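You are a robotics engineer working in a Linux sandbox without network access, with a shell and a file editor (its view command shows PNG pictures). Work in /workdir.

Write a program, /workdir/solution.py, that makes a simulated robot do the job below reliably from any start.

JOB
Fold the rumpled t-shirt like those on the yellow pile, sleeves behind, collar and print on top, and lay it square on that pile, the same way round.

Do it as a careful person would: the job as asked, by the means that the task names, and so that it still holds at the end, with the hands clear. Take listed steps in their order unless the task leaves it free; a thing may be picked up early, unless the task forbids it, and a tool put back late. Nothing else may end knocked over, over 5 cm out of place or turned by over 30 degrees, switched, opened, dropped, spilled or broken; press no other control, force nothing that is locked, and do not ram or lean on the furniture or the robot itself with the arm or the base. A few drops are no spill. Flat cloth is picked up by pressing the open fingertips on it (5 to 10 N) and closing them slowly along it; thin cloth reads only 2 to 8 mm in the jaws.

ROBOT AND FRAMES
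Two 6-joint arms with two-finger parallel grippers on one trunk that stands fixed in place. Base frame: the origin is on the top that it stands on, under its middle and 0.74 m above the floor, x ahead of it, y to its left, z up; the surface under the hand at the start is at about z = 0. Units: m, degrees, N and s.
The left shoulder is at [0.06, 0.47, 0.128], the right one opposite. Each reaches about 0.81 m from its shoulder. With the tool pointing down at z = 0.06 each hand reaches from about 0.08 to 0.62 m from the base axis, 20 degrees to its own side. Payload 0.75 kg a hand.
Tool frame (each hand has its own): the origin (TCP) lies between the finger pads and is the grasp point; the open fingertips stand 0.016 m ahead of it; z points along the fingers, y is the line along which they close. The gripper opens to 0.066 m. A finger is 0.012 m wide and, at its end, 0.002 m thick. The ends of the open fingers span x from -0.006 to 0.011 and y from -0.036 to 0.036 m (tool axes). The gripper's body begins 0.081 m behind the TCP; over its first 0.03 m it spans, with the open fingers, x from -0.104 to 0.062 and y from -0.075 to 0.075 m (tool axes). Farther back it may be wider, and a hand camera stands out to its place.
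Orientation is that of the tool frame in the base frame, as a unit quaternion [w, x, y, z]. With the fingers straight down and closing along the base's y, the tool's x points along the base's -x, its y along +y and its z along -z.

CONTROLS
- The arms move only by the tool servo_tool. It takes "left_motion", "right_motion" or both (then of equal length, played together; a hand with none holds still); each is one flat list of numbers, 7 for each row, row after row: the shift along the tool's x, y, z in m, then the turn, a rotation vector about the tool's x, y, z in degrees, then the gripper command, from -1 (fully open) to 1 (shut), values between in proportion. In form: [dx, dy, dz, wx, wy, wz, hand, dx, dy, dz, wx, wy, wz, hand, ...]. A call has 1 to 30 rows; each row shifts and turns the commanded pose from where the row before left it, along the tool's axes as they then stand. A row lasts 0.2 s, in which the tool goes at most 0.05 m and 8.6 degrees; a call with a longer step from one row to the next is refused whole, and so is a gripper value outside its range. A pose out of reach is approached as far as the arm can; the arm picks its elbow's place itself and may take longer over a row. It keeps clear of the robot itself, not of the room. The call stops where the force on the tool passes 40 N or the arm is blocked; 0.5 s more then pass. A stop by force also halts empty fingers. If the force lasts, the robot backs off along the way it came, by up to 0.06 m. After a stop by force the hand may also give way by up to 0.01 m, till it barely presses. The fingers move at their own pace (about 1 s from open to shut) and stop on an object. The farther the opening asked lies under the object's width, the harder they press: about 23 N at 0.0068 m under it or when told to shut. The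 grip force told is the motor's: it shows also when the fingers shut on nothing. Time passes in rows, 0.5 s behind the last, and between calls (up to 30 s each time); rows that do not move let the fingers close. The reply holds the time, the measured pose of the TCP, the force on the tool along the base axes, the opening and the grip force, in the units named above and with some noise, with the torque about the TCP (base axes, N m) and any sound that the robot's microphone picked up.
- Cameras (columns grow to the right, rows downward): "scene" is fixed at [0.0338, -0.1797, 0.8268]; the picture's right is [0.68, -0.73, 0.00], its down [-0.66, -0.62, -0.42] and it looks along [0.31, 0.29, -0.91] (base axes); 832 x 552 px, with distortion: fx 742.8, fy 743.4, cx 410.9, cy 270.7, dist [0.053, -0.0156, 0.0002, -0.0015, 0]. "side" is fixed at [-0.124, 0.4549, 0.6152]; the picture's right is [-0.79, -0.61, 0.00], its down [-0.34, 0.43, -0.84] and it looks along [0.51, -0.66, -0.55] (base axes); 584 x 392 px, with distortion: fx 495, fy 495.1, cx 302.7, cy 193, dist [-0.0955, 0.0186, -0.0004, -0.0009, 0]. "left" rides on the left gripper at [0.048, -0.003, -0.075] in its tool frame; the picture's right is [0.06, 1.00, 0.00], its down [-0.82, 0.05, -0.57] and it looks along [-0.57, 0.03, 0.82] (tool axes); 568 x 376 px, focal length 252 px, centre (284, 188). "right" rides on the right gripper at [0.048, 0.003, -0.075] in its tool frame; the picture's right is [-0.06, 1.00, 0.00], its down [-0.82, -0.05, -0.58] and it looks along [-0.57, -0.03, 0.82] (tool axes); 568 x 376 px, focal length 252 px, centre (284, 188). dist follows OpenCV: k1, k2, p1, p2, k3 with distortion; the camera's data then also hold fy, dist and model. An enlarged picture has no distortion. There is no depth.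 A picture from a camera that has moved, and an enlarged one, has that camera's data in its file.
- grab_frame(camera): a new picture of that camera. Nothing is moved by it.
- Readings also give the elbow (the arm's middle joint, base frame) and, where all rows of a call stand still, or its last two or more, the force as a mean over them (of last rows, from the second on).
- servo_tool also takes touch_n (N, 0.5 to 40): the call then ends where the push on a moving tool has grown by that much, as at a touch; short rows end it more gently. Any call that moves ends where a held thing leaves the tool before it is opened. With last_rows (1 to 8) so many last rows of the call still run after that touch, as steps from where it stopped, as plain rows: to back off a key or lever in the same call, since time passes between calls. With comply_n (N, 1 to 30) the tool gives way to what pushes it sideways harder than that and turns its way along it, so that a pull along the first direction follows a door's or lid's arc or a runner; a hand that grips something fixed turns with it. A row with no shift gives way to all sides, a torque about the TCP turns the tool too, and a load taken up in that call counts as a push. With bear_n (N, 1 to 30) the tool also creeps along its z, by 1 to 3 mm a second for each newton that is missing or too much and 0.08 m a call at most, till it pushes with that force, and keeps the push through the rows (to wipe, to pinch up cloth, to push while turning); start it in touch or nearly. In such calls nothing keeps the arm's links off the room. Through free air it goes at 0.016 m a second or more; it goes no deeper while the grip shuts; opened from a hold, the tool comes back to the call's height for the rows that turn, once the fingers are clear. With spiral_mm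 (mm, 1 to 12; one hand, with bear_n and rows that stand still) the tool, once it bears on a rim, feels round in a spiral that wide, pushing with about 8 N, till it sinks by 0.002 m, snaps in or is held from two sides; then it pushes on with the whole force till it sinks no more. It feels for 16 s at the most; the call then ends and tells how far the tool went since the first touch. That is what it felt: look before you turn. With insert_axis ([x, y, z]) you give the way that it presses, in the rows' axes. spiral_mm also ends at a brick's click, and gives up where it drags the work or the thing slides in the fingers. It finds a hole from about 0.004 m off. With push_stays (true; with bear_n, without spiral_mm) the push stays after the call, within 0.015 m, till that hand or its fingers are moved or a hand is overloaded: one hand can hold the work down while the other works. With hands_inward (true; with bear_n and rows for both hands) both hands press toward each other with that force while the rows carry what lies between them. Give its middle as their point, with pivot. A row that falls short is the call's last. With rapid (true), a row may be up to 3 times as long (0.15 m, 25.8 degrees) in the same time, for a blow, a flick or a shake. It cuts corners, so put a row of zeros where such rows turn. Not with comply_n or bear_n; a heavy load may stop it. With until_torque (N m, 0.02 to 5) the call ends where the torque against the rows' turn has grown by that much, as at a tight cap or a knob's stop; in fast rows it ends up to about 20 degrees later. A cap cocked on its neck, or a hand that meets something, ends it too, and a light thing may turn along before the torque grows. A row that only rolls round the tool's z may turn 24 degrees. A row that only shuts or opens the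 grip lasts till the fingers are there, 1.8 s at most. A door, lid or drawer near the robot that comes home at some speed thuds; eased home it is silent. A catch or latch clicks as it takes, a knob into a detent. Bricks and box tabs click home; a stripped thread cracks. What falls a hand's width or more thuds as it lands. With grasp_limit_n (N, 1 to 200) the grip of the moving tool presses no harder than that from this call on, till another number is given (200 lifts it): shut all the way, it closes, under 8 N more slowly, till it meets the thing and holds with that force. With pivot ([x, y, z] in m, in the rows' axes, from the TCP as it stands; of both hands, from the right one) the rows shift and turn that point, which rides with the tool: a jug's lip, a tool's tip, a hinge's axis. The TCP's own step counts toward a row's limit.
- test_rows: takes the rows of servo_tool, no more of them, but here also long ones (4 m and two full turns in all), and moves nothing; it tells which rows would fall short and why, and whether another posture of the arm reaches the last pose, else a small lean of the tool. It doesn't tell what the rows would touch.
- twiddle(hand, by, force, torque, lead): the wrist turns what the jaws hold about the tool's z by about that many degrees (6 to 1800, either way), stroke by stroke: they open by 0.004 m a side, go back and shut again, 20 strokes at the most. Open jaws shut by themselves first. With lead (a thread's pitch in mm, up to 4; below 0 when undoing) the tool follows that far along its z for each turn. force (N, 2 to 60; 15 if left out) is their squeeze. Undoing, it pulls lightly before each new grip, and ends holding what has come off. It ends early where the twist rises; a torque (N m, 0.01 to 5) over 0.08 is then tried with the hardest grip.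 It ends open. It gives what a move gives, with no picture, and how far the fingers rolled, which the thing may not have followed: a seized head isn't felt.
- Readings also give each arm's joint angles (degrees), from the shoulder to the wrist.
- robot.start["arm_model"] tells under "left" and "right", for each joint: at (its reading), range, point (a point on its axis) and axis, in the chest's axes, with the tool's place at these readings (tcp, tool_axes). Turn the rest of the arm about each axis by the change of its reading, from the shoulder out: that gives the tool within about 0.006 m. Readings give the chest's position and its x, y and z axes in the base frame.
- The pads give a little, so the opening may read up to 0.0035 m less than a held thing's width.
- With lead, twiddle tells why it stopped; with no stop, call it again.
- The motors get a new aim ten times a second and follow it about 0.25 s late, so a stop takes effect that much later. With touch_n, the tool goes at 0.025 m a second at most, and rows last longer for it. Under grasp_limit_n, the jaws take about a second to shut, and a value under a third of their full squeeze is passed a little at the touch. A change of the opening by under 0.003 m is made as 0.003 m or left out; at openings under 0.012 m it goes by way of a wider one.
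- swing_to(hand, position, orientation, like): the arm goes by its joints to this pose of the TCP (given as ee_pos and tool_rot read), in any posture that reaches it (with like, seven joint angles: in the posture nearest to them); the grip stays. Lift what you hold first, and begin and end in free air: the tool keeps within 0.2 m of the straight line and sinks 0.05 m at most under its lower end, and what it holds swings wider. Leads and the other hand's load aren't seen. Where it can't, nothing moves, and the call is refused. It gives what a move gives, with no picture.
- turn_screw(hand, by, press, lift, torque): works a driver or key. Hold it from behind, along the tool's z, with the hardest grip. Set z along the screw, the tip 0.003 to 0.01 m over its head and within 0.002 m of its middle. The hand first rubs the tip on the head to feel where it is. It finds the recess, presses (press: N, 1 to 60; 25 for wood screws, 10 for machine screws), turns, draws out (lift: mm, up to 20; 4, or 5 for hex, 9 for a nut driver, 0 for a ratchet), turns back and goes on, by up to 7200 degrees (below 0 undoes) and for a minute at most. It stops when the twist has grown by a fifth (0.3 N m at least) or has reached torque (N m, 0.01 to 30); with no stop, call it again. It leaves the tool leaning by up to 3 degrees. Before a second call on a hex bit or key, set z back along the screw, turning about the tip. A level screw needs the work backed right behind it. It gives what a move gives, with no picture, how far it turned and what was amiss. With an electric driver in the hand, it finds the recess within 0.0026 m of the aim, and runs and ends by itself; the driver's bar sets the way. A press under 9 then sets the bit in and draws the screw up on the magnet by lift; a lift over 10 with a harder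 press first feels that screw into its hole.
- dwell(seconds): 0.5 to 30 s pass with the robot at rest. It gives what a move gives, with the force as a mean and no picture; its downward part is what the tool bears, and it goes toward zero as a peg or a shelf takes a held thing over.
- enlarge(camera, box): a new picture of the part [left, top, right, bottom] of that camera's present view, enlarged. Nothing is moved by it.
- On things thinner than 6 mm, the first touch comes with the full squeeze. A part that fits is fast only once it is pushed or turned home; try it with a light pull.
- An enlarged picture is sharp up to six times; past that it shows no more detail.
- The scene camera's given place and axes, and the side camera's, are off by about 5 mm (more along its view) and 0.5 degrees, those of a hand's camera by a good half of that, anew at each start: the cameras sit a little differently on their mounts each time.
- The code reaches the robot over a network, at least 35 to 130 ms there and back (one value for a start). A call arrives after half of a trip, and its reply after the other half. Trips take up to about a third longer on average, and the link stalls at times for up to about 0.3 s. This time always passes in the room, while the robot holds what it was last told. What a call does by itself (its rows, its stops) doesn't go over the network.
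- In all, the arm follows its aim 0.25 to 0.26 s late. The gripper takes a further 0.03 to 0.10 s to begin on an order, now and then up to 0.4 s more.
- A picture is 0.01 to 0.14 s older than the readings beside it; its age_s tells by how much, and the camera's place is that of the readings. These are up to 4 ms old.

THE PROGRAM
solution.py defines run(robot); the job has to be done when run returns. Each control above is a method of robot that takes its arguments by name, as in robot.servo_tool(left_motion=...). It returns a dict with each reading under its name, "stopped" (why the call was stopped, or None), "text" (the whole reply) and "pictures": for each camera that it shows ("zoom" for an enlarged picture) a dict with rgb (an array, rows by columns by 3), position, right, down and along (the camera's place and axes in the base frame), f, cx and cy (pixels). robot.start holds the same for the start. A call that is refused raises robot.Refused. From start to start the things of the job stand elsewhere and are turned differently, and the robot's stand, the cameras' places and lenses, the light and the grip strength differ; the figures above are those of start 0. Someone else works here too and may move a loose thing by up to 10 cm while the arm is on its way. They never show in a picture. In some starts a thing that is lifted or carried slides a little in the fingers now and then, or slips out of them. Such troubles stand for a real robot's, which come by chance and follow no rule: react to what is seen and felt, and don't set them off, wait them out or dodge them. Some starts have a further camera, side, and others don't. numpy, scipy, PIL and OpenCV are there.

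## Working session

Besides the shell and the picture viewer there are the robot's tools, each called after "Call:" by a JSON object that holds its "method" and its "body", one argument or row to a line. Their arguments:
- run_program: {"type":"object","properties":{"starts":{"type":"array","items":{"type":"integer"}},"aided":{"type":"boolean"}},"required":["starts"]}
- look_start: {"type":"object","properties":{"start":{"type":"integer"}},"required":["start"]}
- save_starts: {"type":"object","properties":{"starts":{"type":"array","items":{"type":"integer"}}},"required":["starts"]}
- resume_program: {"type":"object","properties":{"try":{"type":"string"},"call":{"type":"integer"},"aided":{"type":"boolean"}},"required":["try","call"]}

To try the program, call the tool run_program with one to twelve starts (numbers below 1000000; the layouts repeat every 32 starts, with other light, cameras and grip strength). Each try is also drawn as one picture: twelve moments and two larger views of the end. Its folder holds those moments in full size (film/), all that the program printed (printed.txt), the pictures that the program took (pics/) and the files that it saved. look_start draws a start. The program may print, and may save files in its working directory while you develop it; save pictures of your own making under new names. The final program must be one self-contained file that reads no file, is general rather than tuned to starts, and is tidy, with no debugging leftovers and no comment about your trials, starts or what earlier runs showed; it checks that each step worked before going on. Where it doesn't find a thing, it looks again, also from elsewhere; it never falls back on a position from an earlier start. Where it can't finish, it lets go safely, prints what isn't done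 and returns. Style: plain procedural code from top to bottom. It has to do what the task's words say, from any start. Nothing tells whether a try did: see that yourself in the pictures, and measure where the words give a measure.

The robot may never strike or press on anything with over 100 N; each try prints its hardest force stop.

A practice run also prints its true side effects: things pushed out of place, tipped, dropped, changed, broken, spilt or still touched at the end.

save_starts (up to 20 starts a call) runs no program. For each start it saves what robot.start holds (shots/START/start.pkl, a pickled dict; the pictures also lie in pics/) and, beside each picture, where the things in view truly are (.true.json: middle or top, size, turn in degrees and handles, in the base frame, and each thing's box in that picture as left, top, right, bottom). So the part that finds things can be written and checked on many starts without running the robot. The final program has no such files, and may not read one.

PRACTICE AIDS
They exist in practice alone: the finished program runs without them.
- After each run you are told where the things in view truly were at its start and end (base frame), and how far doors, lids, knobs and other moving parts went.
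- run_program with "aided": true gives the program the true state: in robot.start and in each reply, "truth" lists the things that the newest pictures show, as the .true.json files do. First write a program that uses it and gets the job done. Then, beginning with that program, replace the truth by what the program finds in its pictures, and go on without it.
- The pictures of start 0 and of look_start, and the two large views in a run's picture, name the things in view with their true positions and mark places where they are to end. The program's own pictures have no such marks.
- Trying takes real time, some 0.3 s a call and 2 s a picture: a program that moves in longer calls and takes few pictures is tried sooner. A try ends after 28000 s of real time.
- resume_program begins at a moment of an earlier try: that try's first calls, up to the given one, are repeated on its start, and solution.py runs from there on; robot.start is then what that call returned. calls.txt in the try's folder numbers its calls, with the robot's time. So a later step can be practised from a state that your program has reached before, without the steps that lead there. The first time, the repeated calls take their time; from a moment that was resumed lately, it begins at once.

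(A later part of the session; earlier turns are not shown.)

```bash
            if np.linalg.norm(grips["left"] - SHOULDER["left"]) < FULL_REACH:
                break
        track(bot, grips, place["heading"] + skew, 0.02)
    track(bot, {hand: point - 0.01 * unit(place["heading"]) - 0.003 * UP for hand, point in grips.items()},
          place["heading"], 0.01)
    dev_rep(bot, "laid")  #D


def find_collar(ahead, left):
    """How far ahead the collar's two tips lie, and how far to the left the notch between them."""
    stations = np.arange(-0.11, 0.111, CELL)
    edge = np.array([ahead[np.abs(left - station) < CELL].max(initial=ahead.max() - 0.06) for station in stations])
    peaks, half = ndimage.maximum_filter1d(edge, 7), int(COLLAR_WIDTH / 2 / CELL)
    tips = (peaks[:-2 * half] + peaks[2 * half:]) / 2
    best = np.argmax(tips - 0.6 * ndimage.uniform_filter1d(edge, 15)[half:-half])
    return tips[best], stations[half + best]


def rehearse(bot, load):
    """Drapes the shirt on the bare table and lifts it again; returns how far ahead and left of its aim the collar fell."""
    place = {"middle": np.array([0.3, 0.0, 0.0]), "heading": 0.0, "top": 0.0}
    drape(bot, place, load, bot["offset"])
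    dev_scene(bot, "trial")  #D
    ahead, left = find_collar(*(scan(bot, 0.012)["cloth"] - place["middle"]).T[:2])
    dev_log("trial miss", ahead - load["length"] / 2, left)  #D
    hang(bot, 0, ((0.02, 0.08), (0.06, 0.15), (0.09, 0.2), (0.07, 0.29)))
    return np.clip([ahead - load["length"] / 2, left], -0.04, 0.04)


def lay_on_pile(bot):
    """Lifts the folded shirt by its fold and drapes it onto the pile from the far edge, print up."""
    pile = bot["pile"]
    corner = (on_pile(pile, -FOLDED_LENGTH / 2, -FOLDED_WIDTH / 2) - SHOULDER["right"]) * [1, 1, 0]
    clear = np.clip(0.135 - np.linalg.norm(corner), 0, 0.012) * unit(bearing(corner))  # of the right arm's foot
    for _ in range(3):
        load = take_by_the_fold(bot)
        try:
            ahead, left = rehearse(bot, load)
            load["twist"] = 0.75 * left / (load["length"] - 0.04)
            place = {**pile, "middle": on_pile(pile, -0.6 * ahead, 0) + clear}
            drape(bot, place, load, {"left": pile["apart"], "right": np.zeros(3)})
            break
        except Setback as setback:
            print(f"Taking the folded shirt again: {setback}.")
            if any(holds(bot, hand) and position(bot, hand)[1] < -0.15 for hand in HANDS):
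                with suppress(Setback):
                    move(bot, lifted(bot, 0.27))
            put_down(bot, {hand: np.array([0.25, 0.065 * SIDE[hand], 0.0]) for hand in HANDS})
    else:
        raise Setback("it could not be carried to the pile")
    move(bot, {hand: goal(opening=0.025) for hand in HANDS},
         {hand: goal(bot["aim"][hand][0] - 0.02 * unit(pile["heading"])) for hand in HANDS}, stride=0.012)
    release(bot, HANDS)


def check_pile(bot):
    """Looks down on the pile as before and checks that it shows a print and has not grown wider."""
    before = bot["pile"]["from above"]
    park(bot)
    view = view_from_above(bot, before["seen from"], PILE_TOP + 0.01)
    if view is None:
        raise Setback("no print shows on top of the pile")
    offsets = view["cloth"] - before["middle"]
    beyond = max(np.abs(offsets @ unit(before["heading"])).max() - before["length"] / 2,
                 np.abs(offsets @ unit(before["heading"] + 90)).max() - before["width"] / 2)
    dev_log("beyond", beyond)  #D
    if beyond > 0.035:
        raise Setback(f"the shirt reaches about {100 * beyond:.0f} cm beyond the pile's edge")


E
cat > src/z_run.py <<'E'
# ---------------------------------------------------------------- the job

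def run(robot):
    bot = {"robot": robot, "reading": robot.start, "cameras": list(robot.start["pictures"]),
           "offset": {hand: np.zeros(3) for hand in HANDS}, "looks": {hand: 0 for hand in HANDS}}
    if "left_ee_pos" not in robot.start: bot["reading"] = robot.dwell(seconds=0.5)  #D
    bot["aim"] = {hand: (position(bot, hand), orientation(bot, hand), FULL_OPENING) for hand in HANDS}
    if "work" in globals(): return dev_work(bot)  #D
    undone = "The shirt is not folded"
    try:
        bot["pile"] = find_pile(bot, PILE_LOOKOUTS)
        view, body = spread(bot)
        view, body = fold_sides(bot, view, body)
        fold_in_half(bot, view, body)
        undone = "The shirt is not on the pile"
        measure_pile(bot)
        dev_before(bot)  #D
        lay_on_pile(bot)
        undone = "The shirt does not lie square on the pile"
        check_pile(bot)
        print("The folded shirt lies on the yellow pile.")
        dev_end(bot)  #D
    except (Setback, robot.Refused) as setback:
        print(f"{undone}: {setback}.")
        bot["reading"] = robot.dwell(seconds=0.5)
        bot["aim"] = {hand: (position(bot, hand), orientation(bot, hand), bot["aim"][hand][2]) for hand in HANDS}
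        put_down(bot)
    with suppress(Setback):
        move(bot, lifted(bot, 0.26))
        park(bot)
E
python3 - <<'E'
p='/workdir/src/dev_hooks.py'; s=open(p).read()
s=s.replace('''    DEV["n"] += 1
''','''    DEV["n"] += 1
    if DEV["n"] > 520: raise SystemError("watchdog")
''')
s=s.replace('''    t = DEV["truth"]; mm =''','''    if not DEV["truth"]: return
    t = DEV["truth"]; mm =''')
s+='''def dev_work(bot):
    import traceback
    try: work(bot)
    except Exception as e: dev_log(traceback.format_exc()); print(repr(e))
'''
s=s.replace('''    if top: DEV["true pile"]''','''    if top and not "true pile" in DEV: DEV["true pile"]''')
open(p,'w').write(s)
E
./mk.sh && python3 -m pyflakes solution.py 2>&1 | head; python3 - <<'E'
import pickle,numpy as np
exec(open('/workdir/solution.py').read())
print('ok')
E
```

```text
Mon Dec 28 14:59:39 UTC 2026
python3.13: No module named pyflakes
ok
```

```bash
cd /workdir && ls && wc -l src/*.py solution.py && cat mk.sh && cat src/a_base.py
```

```text
__pycache__
common.py
crop.py
dev.py
e2.py
ends.py
exp.py
fin.py
flatf.py
half.py
hi.py
ht.py
idx.py
kin.py
last.sh
lg.sh
mk.sh
montage.py
multi.py
pics
pm.py
runs
sc.py
sheet.py
shots
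show.sh
solution.py
src
src_v1
src_v10
src_v2
src_v3
src_v4
src_v5
src_v6
src_v7
src_v8
src_v9
start0
stops.sh
t1.py
t2.py
t3.py
t4.py
t5.py
t6.py
t7.py
t8.py
t9.py
tops.sh
util.py
v
variants.txt
   599 src/a_base.py
    90 src/b_pile.py
   225 src/c_spread.py
   140 src/d_fold.py
   163 src/dev_hooks.py
   142 src/e_lay.py
    30 src/z_run.py
  1389 solution.py
  2778 total
#!/bin/bash
# mk.sh [extra files]: development build; mk.sh final: clean build
cd /workdir/src
if [ "$1" = final ]; then cat [a-z]_*.py | grep -v '#D$' > ../solution.py
else cat [a-z]_*.py dev_hooks.py "$@" > ../solution.py; fi
cd ..; python3 -m py_compile solution.py; date
"""Fold the rumpled t-shirt and lay it on the yellow pile.

The shirt is stretched by its cuffs and laid face down with the collar toward the robot.
Its sides are folded in and its hem is folded up to the shoulders. Both hands then lift it by
the corners of that fold and draw it onto the pile, which turns the print to the top.
"""
import re
from contextlib import suppress

import cv2
import numpy as np
from scipy import ndimage, stats
from scipy.spatial.transform import Rotation

HANDS = ("left", "right")
OTHER = {"left": "right", "right": "left"}
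SIDE = {"left": 1, "right": -1}
UP = np.array([0.0, 0.0, 1.0])

# The robot.
SHOULDER = {"left": np.array([0.06, 0.47, 0.128]), "right": np.array([0.06, -0.47, 0.128])}
ARM_LINK = 0.307
WRIST_TO_TCP = 0.2
WRIST_BEND = 118
WRIST_REACH = (0.575, 0.6)  # from the shoulder: at ease, at a stretch
WRIST_NEAREST = 0.17
ELBOW_LOWEST = 0.072  # above the shoulder
FULL_REACH = 0.787
FULL_OPENING = 0.066
HAND_CAMERA = np.array([0.048, 0.0, -0.075])
TOUCH_Z = 0.02  # height of the TCP when the fingertips stand on flat cloth

# Maps of the table.
CELL = 0.002
TABLE = (0.04, 0.65, -0.52, 0.40)  # x and y limits
PILE_LOOKOUTS = [np.array([x, y, 0.0]) for x, y in ((0.29, -0.32), (0.4, -0.25), (0.3, -0.45), (0.22, -0.15))]

# Shirts of this kind.
CUFF_SPAN = 0.43  # between the grips when one is stretched by its cuffs
BODY_WIDTH = 0.288
LENGTH = 0.378  # from the hem to the tips of the collar
FLAT_AREA = 0.116
COLLAR_WIDTH = 0.084  # between its tips
FOLDED_WIDTH, FOLDED_LENGTH = 0.177, 0.196
PILE_TOP = 0.06
LAST_HANG = 0.04  # so much of the folded shirt still rises to the fingers when it is laid


class Setback(Exception):
    """A step did not work."""


# ---------------------------------------------------------------- geometry

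def unit(degrees):
    return np.array([np.cos(np.radians(degrees)), np.sin(np.radians(degrees)), 0.0])


def bearing(vector):
    return np.degrees(np.arctan2(vector[1], vector[0]))


def wrap(degrees):
    return (degrees + 180) % 360 - 180


def at_height(point, z):
    return np.array([point[0], point[1], z])


def tilt(rotation, lean, toward):
    """The orientation with its fingertips swung by lean degrees toward a bearing."""
    return Rotation.from_rotvec(np.radians(lean) * unit(toward - 90)) * rotation


def tool(yaw=0.0, lean=0.0, toward=0.0):
    """Fingers down, closing across the bearing yaw, then leaned."""
    down = Rotation.from_matrix(np.diag([-1.0, 1.0, -1.0]))
    return tilt(Rotation.from_euler("z", yaw, degrees=True) * down, lean, toward)


def arm(hand, point, rotation):
    """From the shoulder to the elbow and to the wrist, for a pose of the tool."""
    wrist = point - WRIST_TO_TCP * rotation.apply(UP) - SHOULDER[hand]
    distance = np.linalg.norm(wrist)
    slope = np.arcsin(wrist[2] / distance) + np.arccos(min(distance / (2 * ARM_LINK), 1))
    return ARM_LINK * (np.cos(slope) * unit(bearing(wrist)) + np.sin(slope) * UP), wrist


def in_reach(hand, point, rotation):
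    """The arm is stretched to its last centimetres only once the tool can lean little more.

    With its camera uppermost the gripper's wide side comes near the table, so it can lean less.
    """
    camera_side, _, axis = rotation.as_matrix().T
    leans = (35, 40) if camera_side[2] > 0.5 else (48, 62)
    stretch = np.interp(np.degrees(np.arccos(np.clip(-axis[2], -1, 1))), leans, WRIST_REACH)
    elbow, wrist = arm(hand, point, rotation)
    return (np.linalg.norm(wrist) <= stretch and elbow[2] > ELBOW_LOWEST
            and (wrist - elbow) @ axis > ARM_LINK * np.cos(np.radians(WRIST_BEND)))


def cramped(hand, point, rotation):
    """The wrist would come too near the shoulder, or the left elbow swing out toward the wall."""
    elbow, wrist = arm(hand, point, rotation)
    return np.hypot(*wrist[:2]) < WRIST_NEAREST or (hand == "left" and elbow[1] > 0.035)


def straight_wrist(hand, point, rotation):
    """The tool would lie in line with the forearm or above it, where the wrist cannot follow."""
    elbow, wrist = arm(hand, point, rotation)
    aside = unit(bearing(wrist) + 90)
    down, out = rotation.apply(UP) @ np.array([np.cross(aside, wrist - elbow) / ARM_LINK, aside]).T
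    return down < 0.15 - 2 * max(abs(out) - 0.2, 0)


def lean_to_reach(hand, point, rotation):
    """The orientation leaned away from the shoulder, or toward it, as far as the arm needs."""
    outward = bearing(point - SHOULDER[hand])
    way = -1 if cramped(hand, point, rotation) or straight_wrist(hand, point, rotation) else 1
    for lean in (*np.arange(0, 110, 0.5), *np.arange(0, -60, -0.5)):
        leaned = tilt(rotation, way * lean, outward)
        if in_reach(hand, point, leaned) and not (cramped(hand, point, leaned) or straight_wrist(hand, point, leaned)):
            return leaned
    raise Setback(f"a place is out of the {hand} hand's reach")


def level_tool(hand, point, yaw, least_lean=0):
    """An orientation that reaches a point of the table with both fingertips level."""
    point = at_height(point, 0.05)
    outward = bearing(point - SHOULDER[hand])
    yaw = outward + np.clip(wrap(yaw - outward), -168, 168)
    toward = yaw if abs(wrap(outward - yaw)) < 90 else yaw + 180
    for swing in range(0, 90, 5):
        turn = np.clip(wrap(outward - toward), -swing, swing)
        for lean in range(least_lean, 41 if toward != yaw else 51):
            rotation = tool(yaw + turn, lean, toward + turn)
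            if in_reach(hand, point, rotation):
                return rotation
    raise Setback(f"the cloth lies out of the {hand} hand's reach")


# ---------------------------------------------------------------- moving the arms

def position(bot, hand):
    return np.array(bot["reading"][hand + "_ee_pos"])


def orientation(bot, hand):
    w, x, y, z = bot["reading"][hand + "_tool_rot"]
    return Rotation.from_quat([x, y, z, w])


def holds(bot, hand, thickness=0.0002):
    return bot["reading"][hand + "_finger_gap"] > thickness


def goal(point=None, rotation=None, opening=None):
    """An aim for one hand; what is left out stays as it is. An opening of 0 shuts it."""
    return point, rotation, opening


def send(bot, rows, **options):
    """Sends up to 30 rows, each a dict of aims by hand."""
    motions = {hand + "_motion": [] for hand in rows[0]}
    for row in rows:
        for hand, (point, rotation, opening) in row.items():
            old_point, old_rotation, _ = bot["aim"][hand]
            motions[hand + "_motion"] += [*old_rotation.inv().apply(point - old_point).tolist(),
                                          *(old_rotation.inv() * rotation).as_rotvec(degrees=True).tolist(),
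                                          1 - 2 * opening / FULL_OPENING]
        bot["aim"].update(row)
    bot["reading"] = bot["robot"].servo_tool(**motions, **options)
    dev_call(bot, bot["reading"])  #D
    return bot["reading"]


def play(bot, rows):
    """Plays the rows; goes on past one that an arm misses only narrowly."""
    while rows:
        bridge = divide(bot["aim"], rows[0], 0.049)[:-1]
        batch = (bridge + rows)[:30]
        reply = send(bot, batch)
        missed = re.findall(r"(left|right) hand out of reach.*?row (\d+)", reply["text"])
        done = min([int(number) for _, number in missed] + [len(batch)])
        bot["aim"].update(batch[done - 1])
        done = max(done - len(bridge), 1)
        row, rows = rows[done - 1], rows[done:]
        astray = any(np.linalg.norm(position(bot, hand) - row[hand][0]) > 0.055 for hand, _ in missed)
        if reply["stopped"] or astray or missed:  #D
            dev_stop(bot, reply, row)  #D
        for hand in row if reply["stopped"] or astray else dict(missed):
            bot["aim"][hand] = (position(bot, hand), orientation(bot, hand), row[hand][2])
        if reply["stopped"] or astray:
            raise Setback(f"a move ended early ({reply['stopped'] or 'out of reach'})")


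def between(start, end, share):
    turn = (start[1].inv() * end[1]).as_rotvec()
    return start[0] + share * (end[0] - start[0]), start[1] * Rotation.from_rotvec(share * turn), end[2]


def divide(starts, ends, stride):
    """Equal steps, the same number for each hand, that keep to a row's limits."""
    count = 1
    for hand, end in ends.items():
        turn = np.degrees((starts[hand][1].inv() * end[1]).magnitude())
        way = np.linalg.norm(end[0] - starts[hand][0])
        count = max(count, int(np.ceil(max(way / stride, turn / 8.4) - 1e-6)))
    return [{hand: between(starts[hand], end, step / count) for hand, end in ends.items()}
            for step in range(1, count + 1)]


def move(bot, *stations, stride=0.04):
    """Goes through the stations, each a dict of goals by hand, by stride metres a row."""
    hands = [hand for hand in HANDS if any(hand in station for station in stations)]
    asked = {hand: bot["aim"][hand] for hand in hands}
    reached = dict(asked)
    rows = []
    for station in stations:
        ends = {hand: tuple(old if new is None else new for old, new in zip(asked[hand], station.get(hand, goal())))
                for hand in hands}
        for step in divide(asked, ends, stride):
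            step = {hand: (point, lean_to_reach(hand, point, rotation), opening)
                    for hand, (point, rotation, opening) in step.items()}
            rows += divide(reached, step, 0.049)
            dev_elbow(step)  #D
            reached = step
        asked = ends
    play(bot, rows)


def park(bot):
    """Takes both hands up and aside, out of the scene camera's view of the shirt."""
    move(bot, {hand: goal(np.array([0.33, 0.42 * SIDE[hand], 0.26]), tool(), FULL_OPENING) for hand in HANDS},
         stride=0.048)


def release(bot, hands, opening=0.03):
    """Opens the fingers a little and draws them out of the cloth."""
    back = {hand: bot["aim"][hand][0] - 0.03 * bot["aim"][hand][1].apply(UP) for hand in hands}
    move(bot, {hand: goal(opening=opening) for hand in hands}, {hand: goal(back[hand]) for hand in hands},
         stride=0.015)
    move(bot, {hand: goal(back[hand] + 0.05 * UP) for hand in hands})


def carry(bot, *stations, stride=0.04):
    """Moves with cloth in the fingers and checks that it is still there."""
    move(bot, *stations, stride=stride)
    for hand in stations[-1]:
        if not holds(bot, hand):
            raise Setback(f"the cloth slipped out of the {hand} hand")


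def put_down(bot, places=None):
    """After a setback: lays what the hands still hold on the table, at places of the map or below them."""
    shut_hands = [hand for hand in HANDS if bot["aim"][hand][2] == 0]
    places = {hand: places[hand] + bot["offset"][hand] if places else bot["aim"][hand][0]
              for hand in shut_hands if holds(bot, hand)}
    with suppress(Setback):
        if places:
            move(bot, {hand: goal(at_height(place, bot["aim"][hand][0][2])) for hand, place in places.items()},
                 {hand: goal(at_height(place, 0.04)) for hand, place in places.items()}, stride=0.03)
    with suppress(Setback):
        if shut_hands:
            release(bot, shut_hands)


def arch(bot, ends, end_z):
    """Folds the cloth over to each hand's end, a point of the map and an orientation.

    On the way down the hands sink as much as they advance, which leaves no slack and drags nothing.
    """
    stations = []
    for share in (0.02, 0.08, 0.18, 0.3, 0.42, 0.55, 0.7, 0.85, 1.0):
        station = {}
        for hand, (point, rotation) in ends.items():
            start, end = bot["aim"][hand], (point + bot["offset"][hand], rotation, 0)
            place, turned = between(start, end, share)[0], between(start, end, min(2 * share, 1))[1]
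            way = np.linalg.norm((end[0] - start[0])[:2])
            rising = max(start[0][2], TOUCH_Z + 0.47 * way * np.sqrt(1 - (1 - min(2 * share, 1)) ** 2))
            station[hand] = goal(at_height(place, min(rising, end_z + (1 - share) * way)), turned)
        stations.append(station)
    carry(bot, *stations, stride=0.03)
    dev_rep(bot, "folded")  #D


# ---------------------------------------------------------------- seeing

def picture(bot, camera):
    reply = bot["robot"].grab_frame(camera=camera)
    dev_call(bot, reply)  #D
    return reply["pictures"][camera]


def project(camera, points):
    """Pixels of points of the base frame; points behind the camera land outside the picture."""
    rays = points - np.array(camera["position"])
    depth = np.maximum(rays @ np.array(camera["along"]), 1e-4)
    x, y = rays @ np.array(camera["right"]) / depth, rays @ np.array(camera["down"]) / depth
    if camera.get("dist") is not None:
        k1, k2, p1, p2, k3 = camera["dist"]
        r2 = np.minimum(x * x + y * y, 1.0)
        radial = 1 + k1 * r2 + k2 * r2 ** 2 + k3 * r2 ** 3
        x, y = (x * radial + 2 * p1 * x * y + p2 * (r2 + 2 * x * x),
                y * radial + p1 * (r2 + 2 * y * y) + 2 * p2 * x * y)
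    pixels = np.stack([camera["cx"] + camera["f"] * x, camera["cy"] + camera.get("fy", camera["f"]) * y], -1)
    return np.clip(pixels, -1e4, 1e4).astype(np.float32)


def grid(x0, x1, y0, y1, z):
    """The points of a level map, rows along x and columns along y."""
    x, y = np.meshgrid(np.arange(x0, x1, CELL), np.arange(y0, y1, CELL), indexing="ij")
    return np.stack([x, y, np.full_like(x, z)], -1)


def top_view(camera, points):
    """The picture's colours at the points of a map, and which of them are in view."""
    pixels = project(camera, points)
    height, width = camera["rgb"].shape[:2]
    inside = (pixels >= 1).all(-1) & (pixels[..., 0] < width - 2) & (pixels[..., 1] < height - 2)
    smooth = cv2.GaussianBlur(np.ascontiguousarray(camera["rgb"]), (0, 0), 0.8)
    return cv2.remap(smooth, pixels[..., 0], pixels[..., 1], cv2.INTER_LINEAR) * inside[..., None] * 1.0, inside


def hand_view(bot, hand, points):
    """A top view by a hand's camera; what lies behind the fingers counts as out of view."""
    camera = picture(bot, hand)
    colours, inside = top_view(camera, points)
    to_tool = orientation(bot, hand).inv()
    eye = to_tool.apply(np.array(camera["position"]) - position(bot, hand))
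    rays = to_tool.apply((points - np.array(camera["position"])).reshape(-1, 3)).reshape(points.shape)
    to_tips = (0.016 - eye[2]) / np.maximum(rays[..., 2], 1e-4)
    past_fingers = np.minimum(to_tips, (eye[0] + 0.012) / np.maximum(-rays[..., 0], 1e-4))
    before = eye[0] + to_tips * rays[..., 0] > 0.016
    through = np.abs(eye[1] + past_fingers * rays[..., 1]) < bot["reading"][hand + "_finger_gap"] / 2 - 0.005
    return colours, inside & (before | through)


def is_yellow(colours):
    red, green, blue = np.moveaxis(colours, -1, 0)
    least = np.interp(green, (235, 252), (0.25, 0.1))  # overexposed yellow turns pale
    return (green - blue > least * green) & (red > 0.92 * green) & (green > 0.68 * red) & (green > 25)


def is_print(colours):
    """The red and the green of the print; its blue is too like the table."""
    red, green, blue = np.moveaxis(colours, -1, 0)
    return ((red > 1.55 * green) & (red > 70)) | ((green > 1.1 * red) & (green > 1.2 * blue) & (green > 50))


def disc(radius):
    size = 2 * int(round(radius / CELL)) + 1
    return cv2.getStructuringElement(cv2.MORPH_ELLIPSE, (size, size))


def cloth_in(colours):
    """Yellow cloth with its print and its glaring parts."""
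    yellow = cv2.morphologyEx(is_yellow(colours).astype(np.uint8), cv2.MORPH_OPEN, disc(CELL))
    glare = (colours[..., :2].min(-1) > 246) & (colours[..., 2] < colours[..., 1] - 4)
    yellow = ndimage.binary_propagation(yellow > 0, mask=(yellow > 0) | glare).astype(np.uint8)
    ink = is_print(colours) & (cv2.dilate(yellow, disc(0.012)) > 0)
    cloth = yellow | ink.astype(np.uint8)
    near_ink = cv2.dilate(ink.astype(np.uint8), disc(0.035))
    bridged = cv2.morphologyEx(cloth, cv2.MORPH_CLOSE, disc(0.016)) & near_ink
    return ndimage.binary_fill_holes(cloth | bridged)


def area(mask):
    return mask.sum() * CELL ** 2


def shows_print(view):
    return area(is_print(view["colours"]) & view["mask"]) > 0.0005


def patches(mask):
    """The connected parts of a mask, the largest first."""
    labels, count = ndimage.label(mask)
    sizes = np.bincount(labels.ravel())[1:]
    return [labels == index + 1 for index in np.argsort(-sizes)[:count] if sizes[index] * CELL ** 2 > 0.004]


def cloth_map(points, colours, known, mask):
    return {"points": points, "colours": colours, "known": known, "mask": mask, "cloth": points[mask] * [1, 1, 0]}


def scan(bot, level):
    """Maps the shirt with a fixed camera, taking it to lie at that height."""
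    points = grid(*TABLE, level)
    for name in ("scene", "scene", "side"):
        if name not in bot["cameras"]:
            continue
        camera = picture(bot, name)
        colours, inside = top_view(camera, points)
        hidden = behind_pile(bot["pile"], np.array(camera["position"]), points + bot["offset"]["right"], 0.025)
        found = patches(cloth_in(colours) & inside & ~hidden)
        if found:
            return {**cloth_map(points, colours, inside & ~hidden, found[0]), "unseen": ~inside & ~hidden}
    raise Setback("the shirt is not to be seen")


def look(bot, level=0.005):
    """Maps the shirt with the hands out of the way; a hand's camera adds what lies outside the fixed one's picture."""
    park(bot)
    view = scan(bot, level)
    points, colours, known, unseen = view["points"], view["colours"], view["known"], view["unseen"]
    for _ in range(4):
        labels, count = ndimage.label(ndimage.binary_dilation(view["mask"], iterations=2) & unseen, np.ones((3, 3)))
        sizes = np.bincount(labels.ravel())[1:]
        if not count or sizes.max() < 16:
            break
        spot = points[labels == np.argmax(sizes) + 1].mean(0)
        hand = "left" if spot[1] > 0 else "right"
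        outward = bearing(spot - SHOULDER[hand])
        above = at_height(spot + bot["offset"][hand] - 0.06 * unit(outward), 0.17)
        move(bot, {hand: goal(above, level_tool(hand, above, outward + 165 * SIDE[hand], 25))})
        offset = find_offset(bot, hand, view, spot, bot["offset"][hand], 0.09)
        closer, inside = hand_view(bot, hand, points + (bot["offset"][hand] if offset is None else offset))
        added = unseen & (inside | is_yellow(closer)) & (np.linalg.norm(points - spot, axis=-1) < 0.24)
        colours[added], known, unseen = closer[added], known | added, unseen & ~added
        view = cloth_map(points, colours, known, patches(cloth_in(colours) & known)[0])
        park(bot)
    dev_view(bot, view)  #D
    return view


def behind_pile(pile, eye, points, margin):
    """Which points of a map the pile, a box with rounded corners, covers or hides from an eye."""
    hidden = np.zeros(points.shape[:2], bool)
    for z in np.linspace(0.01, pile["top"] - 0.01, 5):
        offsets = eye + (points - eye) * (eye[2] - z) / (eye[2] - points[..., 2:]) - pile["middle"]
        ahead = offsets @ unit(pile["heading"]) / (FOLDED_LENGTH / 2 + margin)
        left = offsets @ unit(pile["heading"] + 90) / (FOLDED_WIDTH / 2 + margin)
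        hidden |= ahead ** 8 + left ** 8 < 1
    return hidden


def find_offset(bot, hand, view, point, expected, spread=0.04, limit=0.032):
    """Where a hand's camera sees the cloth round a point of a map, as an offset from the map.

    Returns None where the two do not agree near the expected offset.
    """
    half, search = int(2 * spread / CELL), int(limit / CELL) + 2
    middle = np.round((point[:2] - view["points"][0, 0, :2]) / CELL).astype(int)
    corner = view["points"][0, 0] + CELL * np.append(middle - half, 0) + expected
    size = (2 * half + 0.5) * CELL
    points = grid(corner[0], corner[0] + size, corner[1], corner[1] + size, corner[2])
    colours, inside = hand_view(bot, hand, points)
    weights = inside * np.exp(-((points - point - expected)[..., :2] ** 2).sum(-1) / (2 * spread ** 2))
    seen = np.where(cloth_in(colours), weights, -weights).astype(np.float32)
    mapped = np.pad(np.where(view["mask"], 1, -1) * view["known"], 2 * (half + search)).astype(np.float32)
    row, column = middle + half + search
    mapped = mapped[row:row + 2 * (half + search) + 1, column:column + 2 * (half + search) + 1]
    compared = cv2.matchTemplate(np.abs(mapped), np.abs(seen), cv2.TM_CCORR)
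    score = cv2.matchTemplate(mapped, seen, cv2.TM_CCORR) / np.maximum(compared, 0.3 * weights.sum() + 1e-6)
    shifts = CELL * (search - np.moveaxis(np.indices(score.shape), 0, -1))
    best = np.unravel_index(np.argmax(score - 2.0 * np.linalg.norm(shifts, axis=-1)), score.shape)
    dev_match(bot, hand, colours, inside, mapped > 0, best, score[best], shifts[best], point, expected)  #D
    if score[best] < 0.7 or np.abs(shifts[best]).max() > limit:
        return None
    return expected + np.append(shifts[best], 0.0)


def outline_of(view):
    contours, _ = cv2.findContours(view["mask"].astype(np.uint8), cv2.RETR_EXTERNAL, cv2.CHAIN_APPROX_NONE)
    cells = max(contours, key=len)[:, 0]
    return view["points"][cells[:, 1], cells[:, 0]] * [1, 1, 0]


def edge_line(along, across, stations):
    """Slope and intercept of the edge where across is greatest, robustly, over stations of along."""
    edge = [(station, across[near].max()) for station in stations if (near := np.abs(along - station) < CELL).any()]
    if len(edge) < 5:
        raise Setback("the shirt has no straight edge where one should be")
    slope, intercept = stats.theilslopes([value for _, value in edge], [station for station, _ in edge],
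                                         method="joint")[:2]
    return slope, intercept


def farthest(values):
    """The greatest value over a part of the shirt that ought to be there."""
    if not len(values):
        raise Setback("the shirt has lost its shape")
    return values.max()


def tip(points, direction, depth=0.004):
    """The middle of the points that lie farthest toward a bearing."""
    along = points @ unit(direction)
    return points[along > along.max() - depth].mean(0)


# ---------------------------------------------------------------- pinching cloth

def camera_up(hand, point, rotation):
    """The orientation rolled so that the camera looks down steeply; at a slant it misjudges places."""
    twist = wrap(bearing(rotation.apply([0, 1, 0])) - 90 - bearing(point - SHOULDER[hand]))
    rolls = [rotation * Rotation.from_euler("z", roll, degrees=True)
             for roll in sorted(range(-170, 171, 10), key=abs) if roll == 0 or abs(twist - roll) < 150]
    return max(rolls, key=lambda rolled: rolled.apply([1, 0, 0])[2]) if rotation.apply([1, 0, 0])[2] < -0.2 else rotation


def hover(bot, view, grips, clearance):
    """Brings the open hands over their grips, given as (point of the map, orientation), and looks again.

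    Returns each hand's offset from the map there, or None if the cloth is no longer where the map has it.
    """
    above = {hand: at_height(point + bot["offset"][hand], TOUCH_Z) - clearance * rotation.apply(UP)
             for hand, (point, rotation) in grips.items()}
    move(bot, {hand: goal(above[hand] + 0.07 * UP, camera_up(hand, *grips[hand]), FULL_OPENING) for hand in grips},
         {hand: goal(above[hand]) for hand in grips}, stride=0.048)
    offsets = {hand: find_offset(bot, hand, view, grips[hand][0], bot["offset"][hand]) for hand in grips}
    if any(offset is None for offset in offsets.values()):
        move(bot, {hand: goal(above[hand] + 0.07 * UP) for hand in grips})
        return None
    move(bot, {hand: goal(rotation=grips[hand][1]) for hand in grips})
    return offsets


def ease(bot, station, stride=0.04):
    """A move in touch with the table, where a stop by force only means that the hands are there."""
    try:
        move(bot, station, stride=stride)
        return True
    except Setback:
        if "force" not in (bot["reading"]["stopped"] or ""):
            raise
        return False


def descend(bot, points, z, opening):
    """Lowers the hands onto points, allowing for how far they trail their aims."""
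    move(bot, {hand: goal(opening=opening) for hand in points})
    station = {}
    for hand, point in points.items():
        trailing = np.clip(position(bot, hand) - bot["aim"][hand][0], -0.01, 0.01)
        overshoot = 0.002 * unit(bearing(point - SHOULDER[hand]))
        across, along = bot["aim"][hand][1].as_matrix()[2, 1:]
        margin = 0.04 * (1 + along) + opening / 2 * abs(across)  # a leaned hand touches sooner
        station[hand] = goal(at_height(point - 0.7 * trailing - overshoot, z + margin))
    ease(bot, station, 0.02)


def press(bot, hands, force=10.0):
    """Lowers the hands in small steps till the fingertips bear on the table; a bent arm is stiffer."""
    for _ in range(8):
        station = {}
        for hand in hands:
            missing = force - bot["reading"][hand + "_wrist_force"][2]
            softness = np.clip((np.linalg.norm(position(bot, hand) - SHOULDER[hand]) / 0.6) ** 2, 0.4, 1)
            if missing > 1.5 and position(bot, hand)[2] - bot["aim"][hand][0][2] < 0.022:
                station[hand] = goal(bot["aim"][hand][0] - softness * min(0.003 + missing / 1000, 0.01) * UP)
        if not station:
            return
        ease(bot, station)


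def shut(bot, hands):
    """Shuts the fingers; if they bear too hard on the table as they close, eases the hands and goes on."""
    if not ease(bot, {hand: goal(opening=0.0) for hand in hands}):
        move(bot, {hand: goal(position(bot, hand) - 0.003 * UP) for hand in hands})
        move(bot, {hand: goal(opening=0.0) for hand in hands})


def pinch(bot, view, grips, opening, clearance=0.045, thickness=0.0013):
    """Pinches the cloth at the grips and tells whether all hands have it; if not, they are free again.

    A hand that gets too little tries again farther in, rocked so that first one fingertip and then the other leads.
    """
    offsets = hover(bot, view, grips, clearance)
    if offsets is None:
        return False
    for hand, offset in offsets.items():
        bot["looks"][hand] += 1
        bot["offset"][hand] += (offset - bot["offset"][hand]) / min(bot["looks"][hand], 2)
    points = {hand: grips[hand][0] + offsets[hand] for hand in grips}
    for rock in (5, -4, None):
        descend(bot, points, 0.017, opening)
        press(bot, points)
        shut(bot, points)
        dev_pinch(bot, points)  #D
        points = {hand: point for hand, point in points.items() if not holds(bot, hand, thickness)}
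        if not points or rock is None:
            break
        again = {}
        for hand in points:
            point, rotation = grips[hand]
            around = view["cloth"][np.linalg.norm(view["cloth"] - point, axis=1) < 0.04]
            inward = unit(bearing(around.mean(0) - point))
            points[hand] = points[hand] + 0.004 * inward
            rocked = Rotation.from_euler("x", rock * np.sign(rotation.apply([0, 1, 0]) @ inward), degrees=True)
            again[hand] = goal(at_height(points[hand], 0.055), rotation * rocked)
        move(bot, {hand: goal(opening=opening) for hand in points}, again, stride=0.02)
    if points:
        release(bot, grips, opening)
    return not points
```

```bash
cd /workdir && cat src/b_pile.py src/c_spread.py
```

```text
# ---------------------------------------------------------------- the pile

def rectangle(points):
    """Middle, heading (the one nearest to x), length and width of the least box round points."""
    (x, y), _, angle = cv2.minAreaRect((1000 * points[:, :2]).astype(np.float32))
    heading = (angle + 45) % 90 - 45
    return {"middle": np.array([x, y, 0]) / 1000, "heading": heading,
            "length": np.ptp(points @ unit(heading)), "width": np.ptp(points @ unit(heading + 90))}


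def on_pile(pile, ahead, left, z=0.0):
    """The point so far from the pile's middle toward its collars and to its left."""
    return at_height(pile["middle"] + ahead * unit(pile["heading"]) + left * unit(pile["heading"] + 90), z)


def view_from_above(bot, middle, level, height=0.33):
    """Maps the yellow, printed thing under a place with the right hand's camera."""
    move(bot, {"right": goal(at_height(middle - [0.035, 0, 0], height), tool(0, 20, 180), FULL_OPENING)}, stride=0.048)
    points = grid(middle[0] - 0.22, middle[0] + 0.22, middle[1] - 0.22, middle[1] + 0.22, level)
    colours, inside = hand_view(bot, "right", points)
    dev_image(bot, "above", colours * (0.4 + 0.6 * inside[..., None]))  #D
    views = [cloth_map(points, colours, inside, mask) for mask in patches(cloth_in(colours) & inside)]
    return next((view for view in views if shows_print(view)), None)


def find_pile(bot, lookouts):
    """Looks down from one place after another till the whole yellow pile is in view."""
    for middle in lookouts:
        for _ in range(3):
            view = view_from_above(bot, middle, PILE_TOP)
            if view is None:
                break
            pile = {**rectangle(view["cloth"]), "top": PILE_TOP, "seen from": middle}
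            cut = (ndimage.binary_dilation(view["mask"]) & ~view["known"]).sum() * CELL
            dev_log("pile", pile["middle"], pile["heading"], pile["length"], pile["width"], cut)  #D
            if np.linalg.norm(pile["middle"] - middle) < 0.02 or cut < 0.02:
                if max(abs(pile["length"] - FOLDED_LENGTH), abs(pile["width"] - FOLDED_WIDTH)) < 0.06:
                    return pile
                break
            middle = pile["middle"]
    raise Setback("the yellow pile is not to be seen")


def laying_tool(hand, point, heading):
    """How a hand holds its end of the fold over the pile: the fingers point along the fold, toward the other hand."""
    if hand == "right":
        return tool(heading + 90, 25, heading + 90)
    return tool(heading - 85, 40, bearing(point - SHOULDER[hand]))


def pile_offset(bot, hand, pile, ahead):
    """How far from its assumed place a hand finds the pile, looking from over its own side edge.

    The arm stands as it will when it lays the shirt down, so it errs alike; only the hand is rolled over to see.
    """
    point = on_pile(pile, ahead, SIDE[hand] * (FOLDED_WIDTH / 2 - 0.02), pile["top"] + 0.05)
    reach = point - SHOULDER[hand]
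    point -= max(np.linalg.norm(reach) - FULL_REACH + 0.005, 0) * reach / np.linalg.norm(reach) * [1, 1, 0]
    rotation = lean_to_reach(hand, point, laying_tool(hand, point, pile["heading"]))
    rotation = rotation * Rotation.from_euler("z", -155 * SIDE[hand], degrees=True)
    move(bot, {hand: goal(point + 0.06 * UP, rotation, FULL_OPENING)}, {hand: goal(point)})
    points = grid(point[0] - 0.15, point[0] + 0.15, point[1] - 0.15, point[1] + 0.15, pile["top"])
    eye = position(bot, hand) + orientation(bot, hand).apply(HAND_CAMERA)
    model = {"points": points, "known": True, "mask": behind_pile(pile, eye, points, 0.0)}
    offset = find_offset(bot, hand, model, point, np.zeros(3), 0.045, 0.056)
    move(bot, {hand: goal(point + 0.06 * UP)})
    dev_log("pile offset", hand, ahead, offset, position(bot, hand))  #D
    if offset is None:
        raise Setback("the pile's edges are not to be seen")
    return offset


def measure_pile(bot):
    """Finds the pile again, closely, as the right hand reads it; apart is how far the left one's readings differ."""
    for _ in range(3):
        park(bot)
        seen = find_pile(bot, [bot["pile"]["middle"], *PILE_LOOKOUTS])
        pile = {**seen, "heading": seen["heading"] if abs(seen["heading"]) > 10 else 0.0}
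        with suppress(Setback):
            pile["middle"] = pile["middle"] + pile_offset(bot, "right", pile, -0.07)
            near_edge = on_pile(pile, -0.07, 0)
            pile["heading"] += np.degrees(np.arctan(pile_offset(bot, "right", pile, 0.05)[1] / 0.2))
            pile["middle"] = near_edge + 0.07 * unit(pile["heading"])
            park(bot)
            bot["pile"] = {**pile, "apart": pile_offset(bot, "left", pile, -0.07), "from above": seen}
            dev_log("pile fine", pile["middle"], pile["heading"], bot["pile"]["apart"])  #D
            return
    bot["pile"] = {**seen, "apart": bot["offset"]["left"] - bot["offset"]["right"], "from above": seen}


# ---------------------------------------------------------------- spreading the shirt

def cuff_grip(hand, outline, index, inward):
    """Where to take the cuff at a corner of the outline: by its edge if that lies flat, else by its tip."""
    corner = outline[index]
    for way in (1, -1):
        run = outline[(index + way * np.arange(60)) % len(outline)]
        run = run[:np.argmax(np.linalg.norm(run - corner, axis=1) > 0.062) + 1]
        along = bearing(run[-1] - run[len(run) // 5])
        across = (run - run[-1]) @ unit(along + 90)
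        if len(run) > 20 and np.abs(across[len(run) // 5:]).max() < 0.003 and abs(wrap(along - inward)) > 45:
            normal = along + 90 * np.sign(wrap(inward - along))
            point = run[len(run) // 3] - 0.008 * unit(normal)
            return point, level_tool(hand, point, normal + 90 * SIDE[hand])
    point = corner + 0.012 * unit(inward)
    return point, level_tool(hand, point, inward + 90 * SIDE[hand])


def cuff_ends(view, toward):
    """The outline and the ends of its longest extent, which are likely to be the cuffs; the first lies toward a bearing.

    A shirt that lies open is longer along its diagonals, so there only extents across the table count.
    """
    outline = outline_of(view)
    spans = outline[:, None] - outline[None]
    length = np.linalg.norm(spans, axis=-1)
    lies_open = area(view["mask"]) > 0.75 * FLAT_AREA
    allowed = spans @ unit(90) > 0.95 * length if lies_open else spans @ unit(toward) > 0
    first, second = np.unravel_index(np.argmax(length * allowed), length.shape)
    return outline, first, second, bearing(outline[first] - outline[second])


def stretched(middle, direction, span, z, yaws=(0, 0)):
    """A station with the left hand toward a bearing from the middle and the right one opposite."""
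    return {hand: goal(np.array([*middle, z]) + SIDE[hand] * span / 2 * unit(direction), tool(yaw))
            for hand, yaw in zip(HANDS, yaws)}


def lifted(bot, z):
    return {hand: goal(at_height(bot["aim"][hand][0], z)) for hand in HANDS}


def lay_sideways(bot):
    """Opens the heap by its cuffs and lays it down a quarter turn on, so that the hands can swap cuffs."""
    for _ in range(5):
        view = look(bot, 0.012)
        outline, left, right, across = cuff_ends(view, 105)
        grips = {"left": cuff_grip("left", outline, left, across + 180),
                 "right": cuff_grip("right", outline, right, across)}
        if pinch(bot, view, grips, 0.05, clearance=0.06):
            break
    else:
        raise Setback("the cuffs could not be pinched")
    turning = [stretched((0.33, 0.05), 110, 0.3, 0.26, (15, 25)),
               stretched((0.34, 0.04), 120, CUFF_SPAN, 0.31, (20, 30)),
               stretched((0.345, 0.09), 150, 0.41, 0.33, (35, 45)),
               stretched((0.345, 0.12), 165, 0.40, 0.30, (45, 50))]
    # Going back over the table at the end unrolls the collar end, which hangs ahead of the body.
    laying = [stretched((0.35, y), 180, 0.40, z, (45, 45)) for y, z in
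              ((0.02, 0.20), (-0.10, 0.13), (-0.10, 0.08), (-0.06, 0.045), (0.0, 0.03), (0.02, 0.03))]
    carry(bot, lifted(bot, 0.1), *turning, *laying)
    release(bot, HANDS)


def shake(bot):
    """Shakes out the shirt that hangs between the hands."""
    rows = [{hand: (point + [shift, 0, 0], rotation, 0) for hand, (point, rotation, _) in bot["aim"].items()}
            for shift in (-0.09, -0.09, 0, 0) * 4]
    if send(bot, rows, rapid=True)["stopped"]:
        bot["aim"] = {hand: (position(bot, hand), orientation(bot, hand), 0) for hand in HANDS}


def work_place(pile):
    """Where the shirt is to be spread: its sleeve clear of the pile, its hem in reach of both hands."""
    y = max(0.02, pile["middle"][1] + 0.375)
    heading = -np.interp(y, (0.06, 0.12), (0, 4))  # else the right forearm is in the left hand's way
    return {"hem": np.array([0.23, y, 0.0]) + 0.305 * unit(heading), "heading": heading}


def lay_face_down(bot, direction=None, twist=0):
    """Takes the cuffs, the left hand the one toward a bearing, and draws the shirt out toward the robot.

    Without a bearing the shirt is tangled: the cuffs are looked for, askew by twist, and it is shaken too.
    """
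    tangled = direction is None
    for attempt in range(5):
        view = look(bot, 0.01)
        if tangled:
            direction = cuff_ends(view, 60)[3]
        grips = {}
        for hand in HANDS:
            outward = direction + 90 - (90 - twist) * SIDE[hand]
            point = tip(view["cloth"], outward, 0.01) - (0.008 + 0.003 * attempt) * unit(outward)
            grips[hand] = (point, level_tool(hand, point, direction / 2 - 45))
        if pinch(bot, view, grips, 0.04):
            break
    else:
        raise Setback("the cuffs could not be pinched")
    turning = [stretched((0.35, 0.03), 25, 0.40, 0.26, (-35, -35)),
               stretched((0.40, 0.04), 62, 0.41, 0.345, (-15, -15))]
    carry(bot, lifted(bot, 0.1), *(turning if direction < 45 else []))
    if tangled:
        carry(bot, stretched((0.42, 0.04), 90, 0.40, 0.345))
        shake(bot)
    carry(bot, stretched((0.48, 0.04), 80, CUFF_SPAN, 0.345))
    span = np.linalg.norm(position(bot, "left") - position(bot, "right"))
    span = CUFF_SPAN if span > CUFF_SPAN - 0.012 else span  # taut cloth holds the hands back
    place = work_place(bot["pile"])
    laying = [stretched(on_shirt(place, up, 0)[:2], place["heading"] + 90, span, z, [place["heading"]] * 2)
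              for up, z in ((-0.045, 0.345), (-0.035, 0.30), (0.025, 0.25), (0.115, 0.17), (0.23, 0.07), (0.305, 0.03))]
    carry(bot, *laying)
    release(bot, HANDS)


def body_frame(view):
    """The middle of the hem and the bearing from the collar to it, of a shirt whose body lies open."""
    cloth, heading = view["cloth"], 0.0
    hem = tip(cloth, heading, 0.1)
    for _ in range(4):
        out, side = (cloth - hem) @ unit(heading), (cloth - hem) @ unit(heading + 90)
        slope, end = edge_line(side, out, np.arange(-0.07, 0.071, 0.01))
        stations = end - np.arange(0.02, 0.125, 0.01)
        left, right = edge_line(out, side, stations), edge_line(out, -side, stations)
        left_edge, right_edge = np.polyval(left, end - 0.04), -np.polyval(right, end - 0.04)
        hem = hem + end * unit(heading) + (left_edge + right_edge) / 2 * unit(heading + 90)
        heading += np.degrees(np.arctan((left[0] - right[0]) / 4 - slope / 2))
    dev_log("body", hem, heading, left_edge - right_edge, area(view["mask"]))  #D
    if abs(heading) > 25 or abs(left_edge - right_edge - BODY_WIDTH) > 0.055:
        raise Setback("the shirt has not come open")
    return {"hem": hem, "heading": heading}


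def on_shirt(body, up, side):
    """The point so far from the hem toward the collar and so far to the left of the middle line."""
    return body["hem"] - up * unit(body["heading"]) + side * unit(body["heading"] + 90)


def shirt_coordinates(body, points):
    offsets = points - body["hem"]
    return -offsets @ unit(body["heading"]), offsets @ unit(body["heading"] + 90)


def hem_points(view, body, inset, bite):
    """For each hand the point so far inside its end of the hem."""
    up, side = shirt_coordinates(body, view["cloth"])
    points = {}
    for hand in HANDS:
        across = SIDE[hand] * (farthest(SIDE[hand] * side[up < 0.03]) - inset)
        points[hand] = on_shirt(body, bite - farthest(-up[np.abs(side - across) < 0.007]), across)
    return points


def turn_collar_out(bot):
    """The collar end falls back over the body as the shirt is laid; raises the hem like a page till it drops open."""
    for attempt in range(4):
        view = look(bot)
        body = body_frame(view)
        grips = {hand: (point, level_tool(hand, point, body["heading"] + 85 * SIDE[hand], 18))
                 for hand, point in hem_points(view, body, 0.016, 0.004 + 0.003 * attempt).items()}
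        if pinch(bot, view, grips, 0.032):
            break
    else:
        raise Setback("the hem could not be pinched")
    up, side = shirt_coordinates(body, view["cloth"])
    crease = min(farthest(up[np.abs(side) < 0.1]), 0.32)
    dev_log("crease", crease)  #D

    def raised(frame, pivot, radius, degrees):
        """The hem so far round a line across the shirt; near the robot the fingers lean toward it."""
        station = {}
        for hand, (point, _) in grips.items():
            spot = on_shirt(frame, pivot - radius * np.cos(np.radians(degrees)), shirt_coordinates(body, point)[1])
            spot = at_height(spot + bot["offset"][hand], max(0.028, 0.01 + radius * np.sin(np.radians(degrees))))
            yaw = frame["heading"] + 85 * SIDE[hand]
            low, high = (spot, tool(yaw, 18, yaw + 180), 0), (spot, tool(60 * SIDE[hand], 30, 180), 0)
            station[hand] = goal(*between(low, high, np.clip((degrees - 30) / 80, 0, 1))[:2])
        return station

    place = work_place(bot["pile"])
    carry(bot, *[raised(body, crease, crease - 0.012, degrees) for degrees in np.linspace(15, 113, 6)])
    carry(bot, *[raised(body, crease, crease - 0.012, degrees) for degrees in (90, 70)],
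          *[raised(place, crease + lag, crease, degrees) for lag, degrees in ((0.035, 50), (0.015, 25), (0.005, 0))],
          stride=0.03)
    release(bot, HANDS, 0.022)


def flat_shirt(bot, slack):
    """Checks that the shirt lies flat and face down; returns the map and the body's frame."""
    view = look(bot)
    if shows_print(view):
        raise Setback("the shirt lies face up")
    body = body_frame(view)
    up, side = shirt_coordinates(body, view["cloth"])
    shoulders = [farthest(up[np.abs(side - sign * 0.06) < 0.03]) for sign in (1, -1)]
    sleeves = min(farthest(side), farthest(-side))
    dev_log("flat", body, shoulders, side.min(), side.max(), area(view["mask"]))  #D
    if (min(shoulders) < (1 - slack) * LENGTH or area(view["mask"]) < (1 - 1.3 * slack) * FLAT_AREA
            or sleeves < (1 - 2 * slack) * CUFF_SPAN / 2):
        raise Setback("the shirt does not lie flat")
    return view, body


def spread(bot):
    """Lays the shirt out flat and face down, the collar toward the robot; starts over where that fails."""
    face_up = True
    for attempt in range(6):
        try:
            if face_up:
                lay_sideways(bot)
                lay_face_down(bot, 0)
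            elif area(view["mask"]) > 0.65 * FLAT_AREA and np.ptp(view["cloth"][:, 1]) > 0.8 * CUFF_SPAN:
                lay_face_down(bot, 90)
            else:
                lay_face_down(bot, twist=(0, 0, 25, -25, 0, 0)[attempt])
            turn_collar_out(bot)
            return flat_shirt(bot, 0.065 + 0.012 * attempt)
        except Setback as setback:
            print(f"Spreading the shirt again: {setback}.")
            put_down(bot, {hand: np.array([0.3, 0.05 + 0.2 * SIDE[hand], 0.0]) for hand in HANDS}
                     if max(position(bot, hand)[2] for hand in HANDS) > 0.12 else None)
            view = look(bot)
            face_up = shows_print(view)
    raise Setback("it could not be spread out flat")
```

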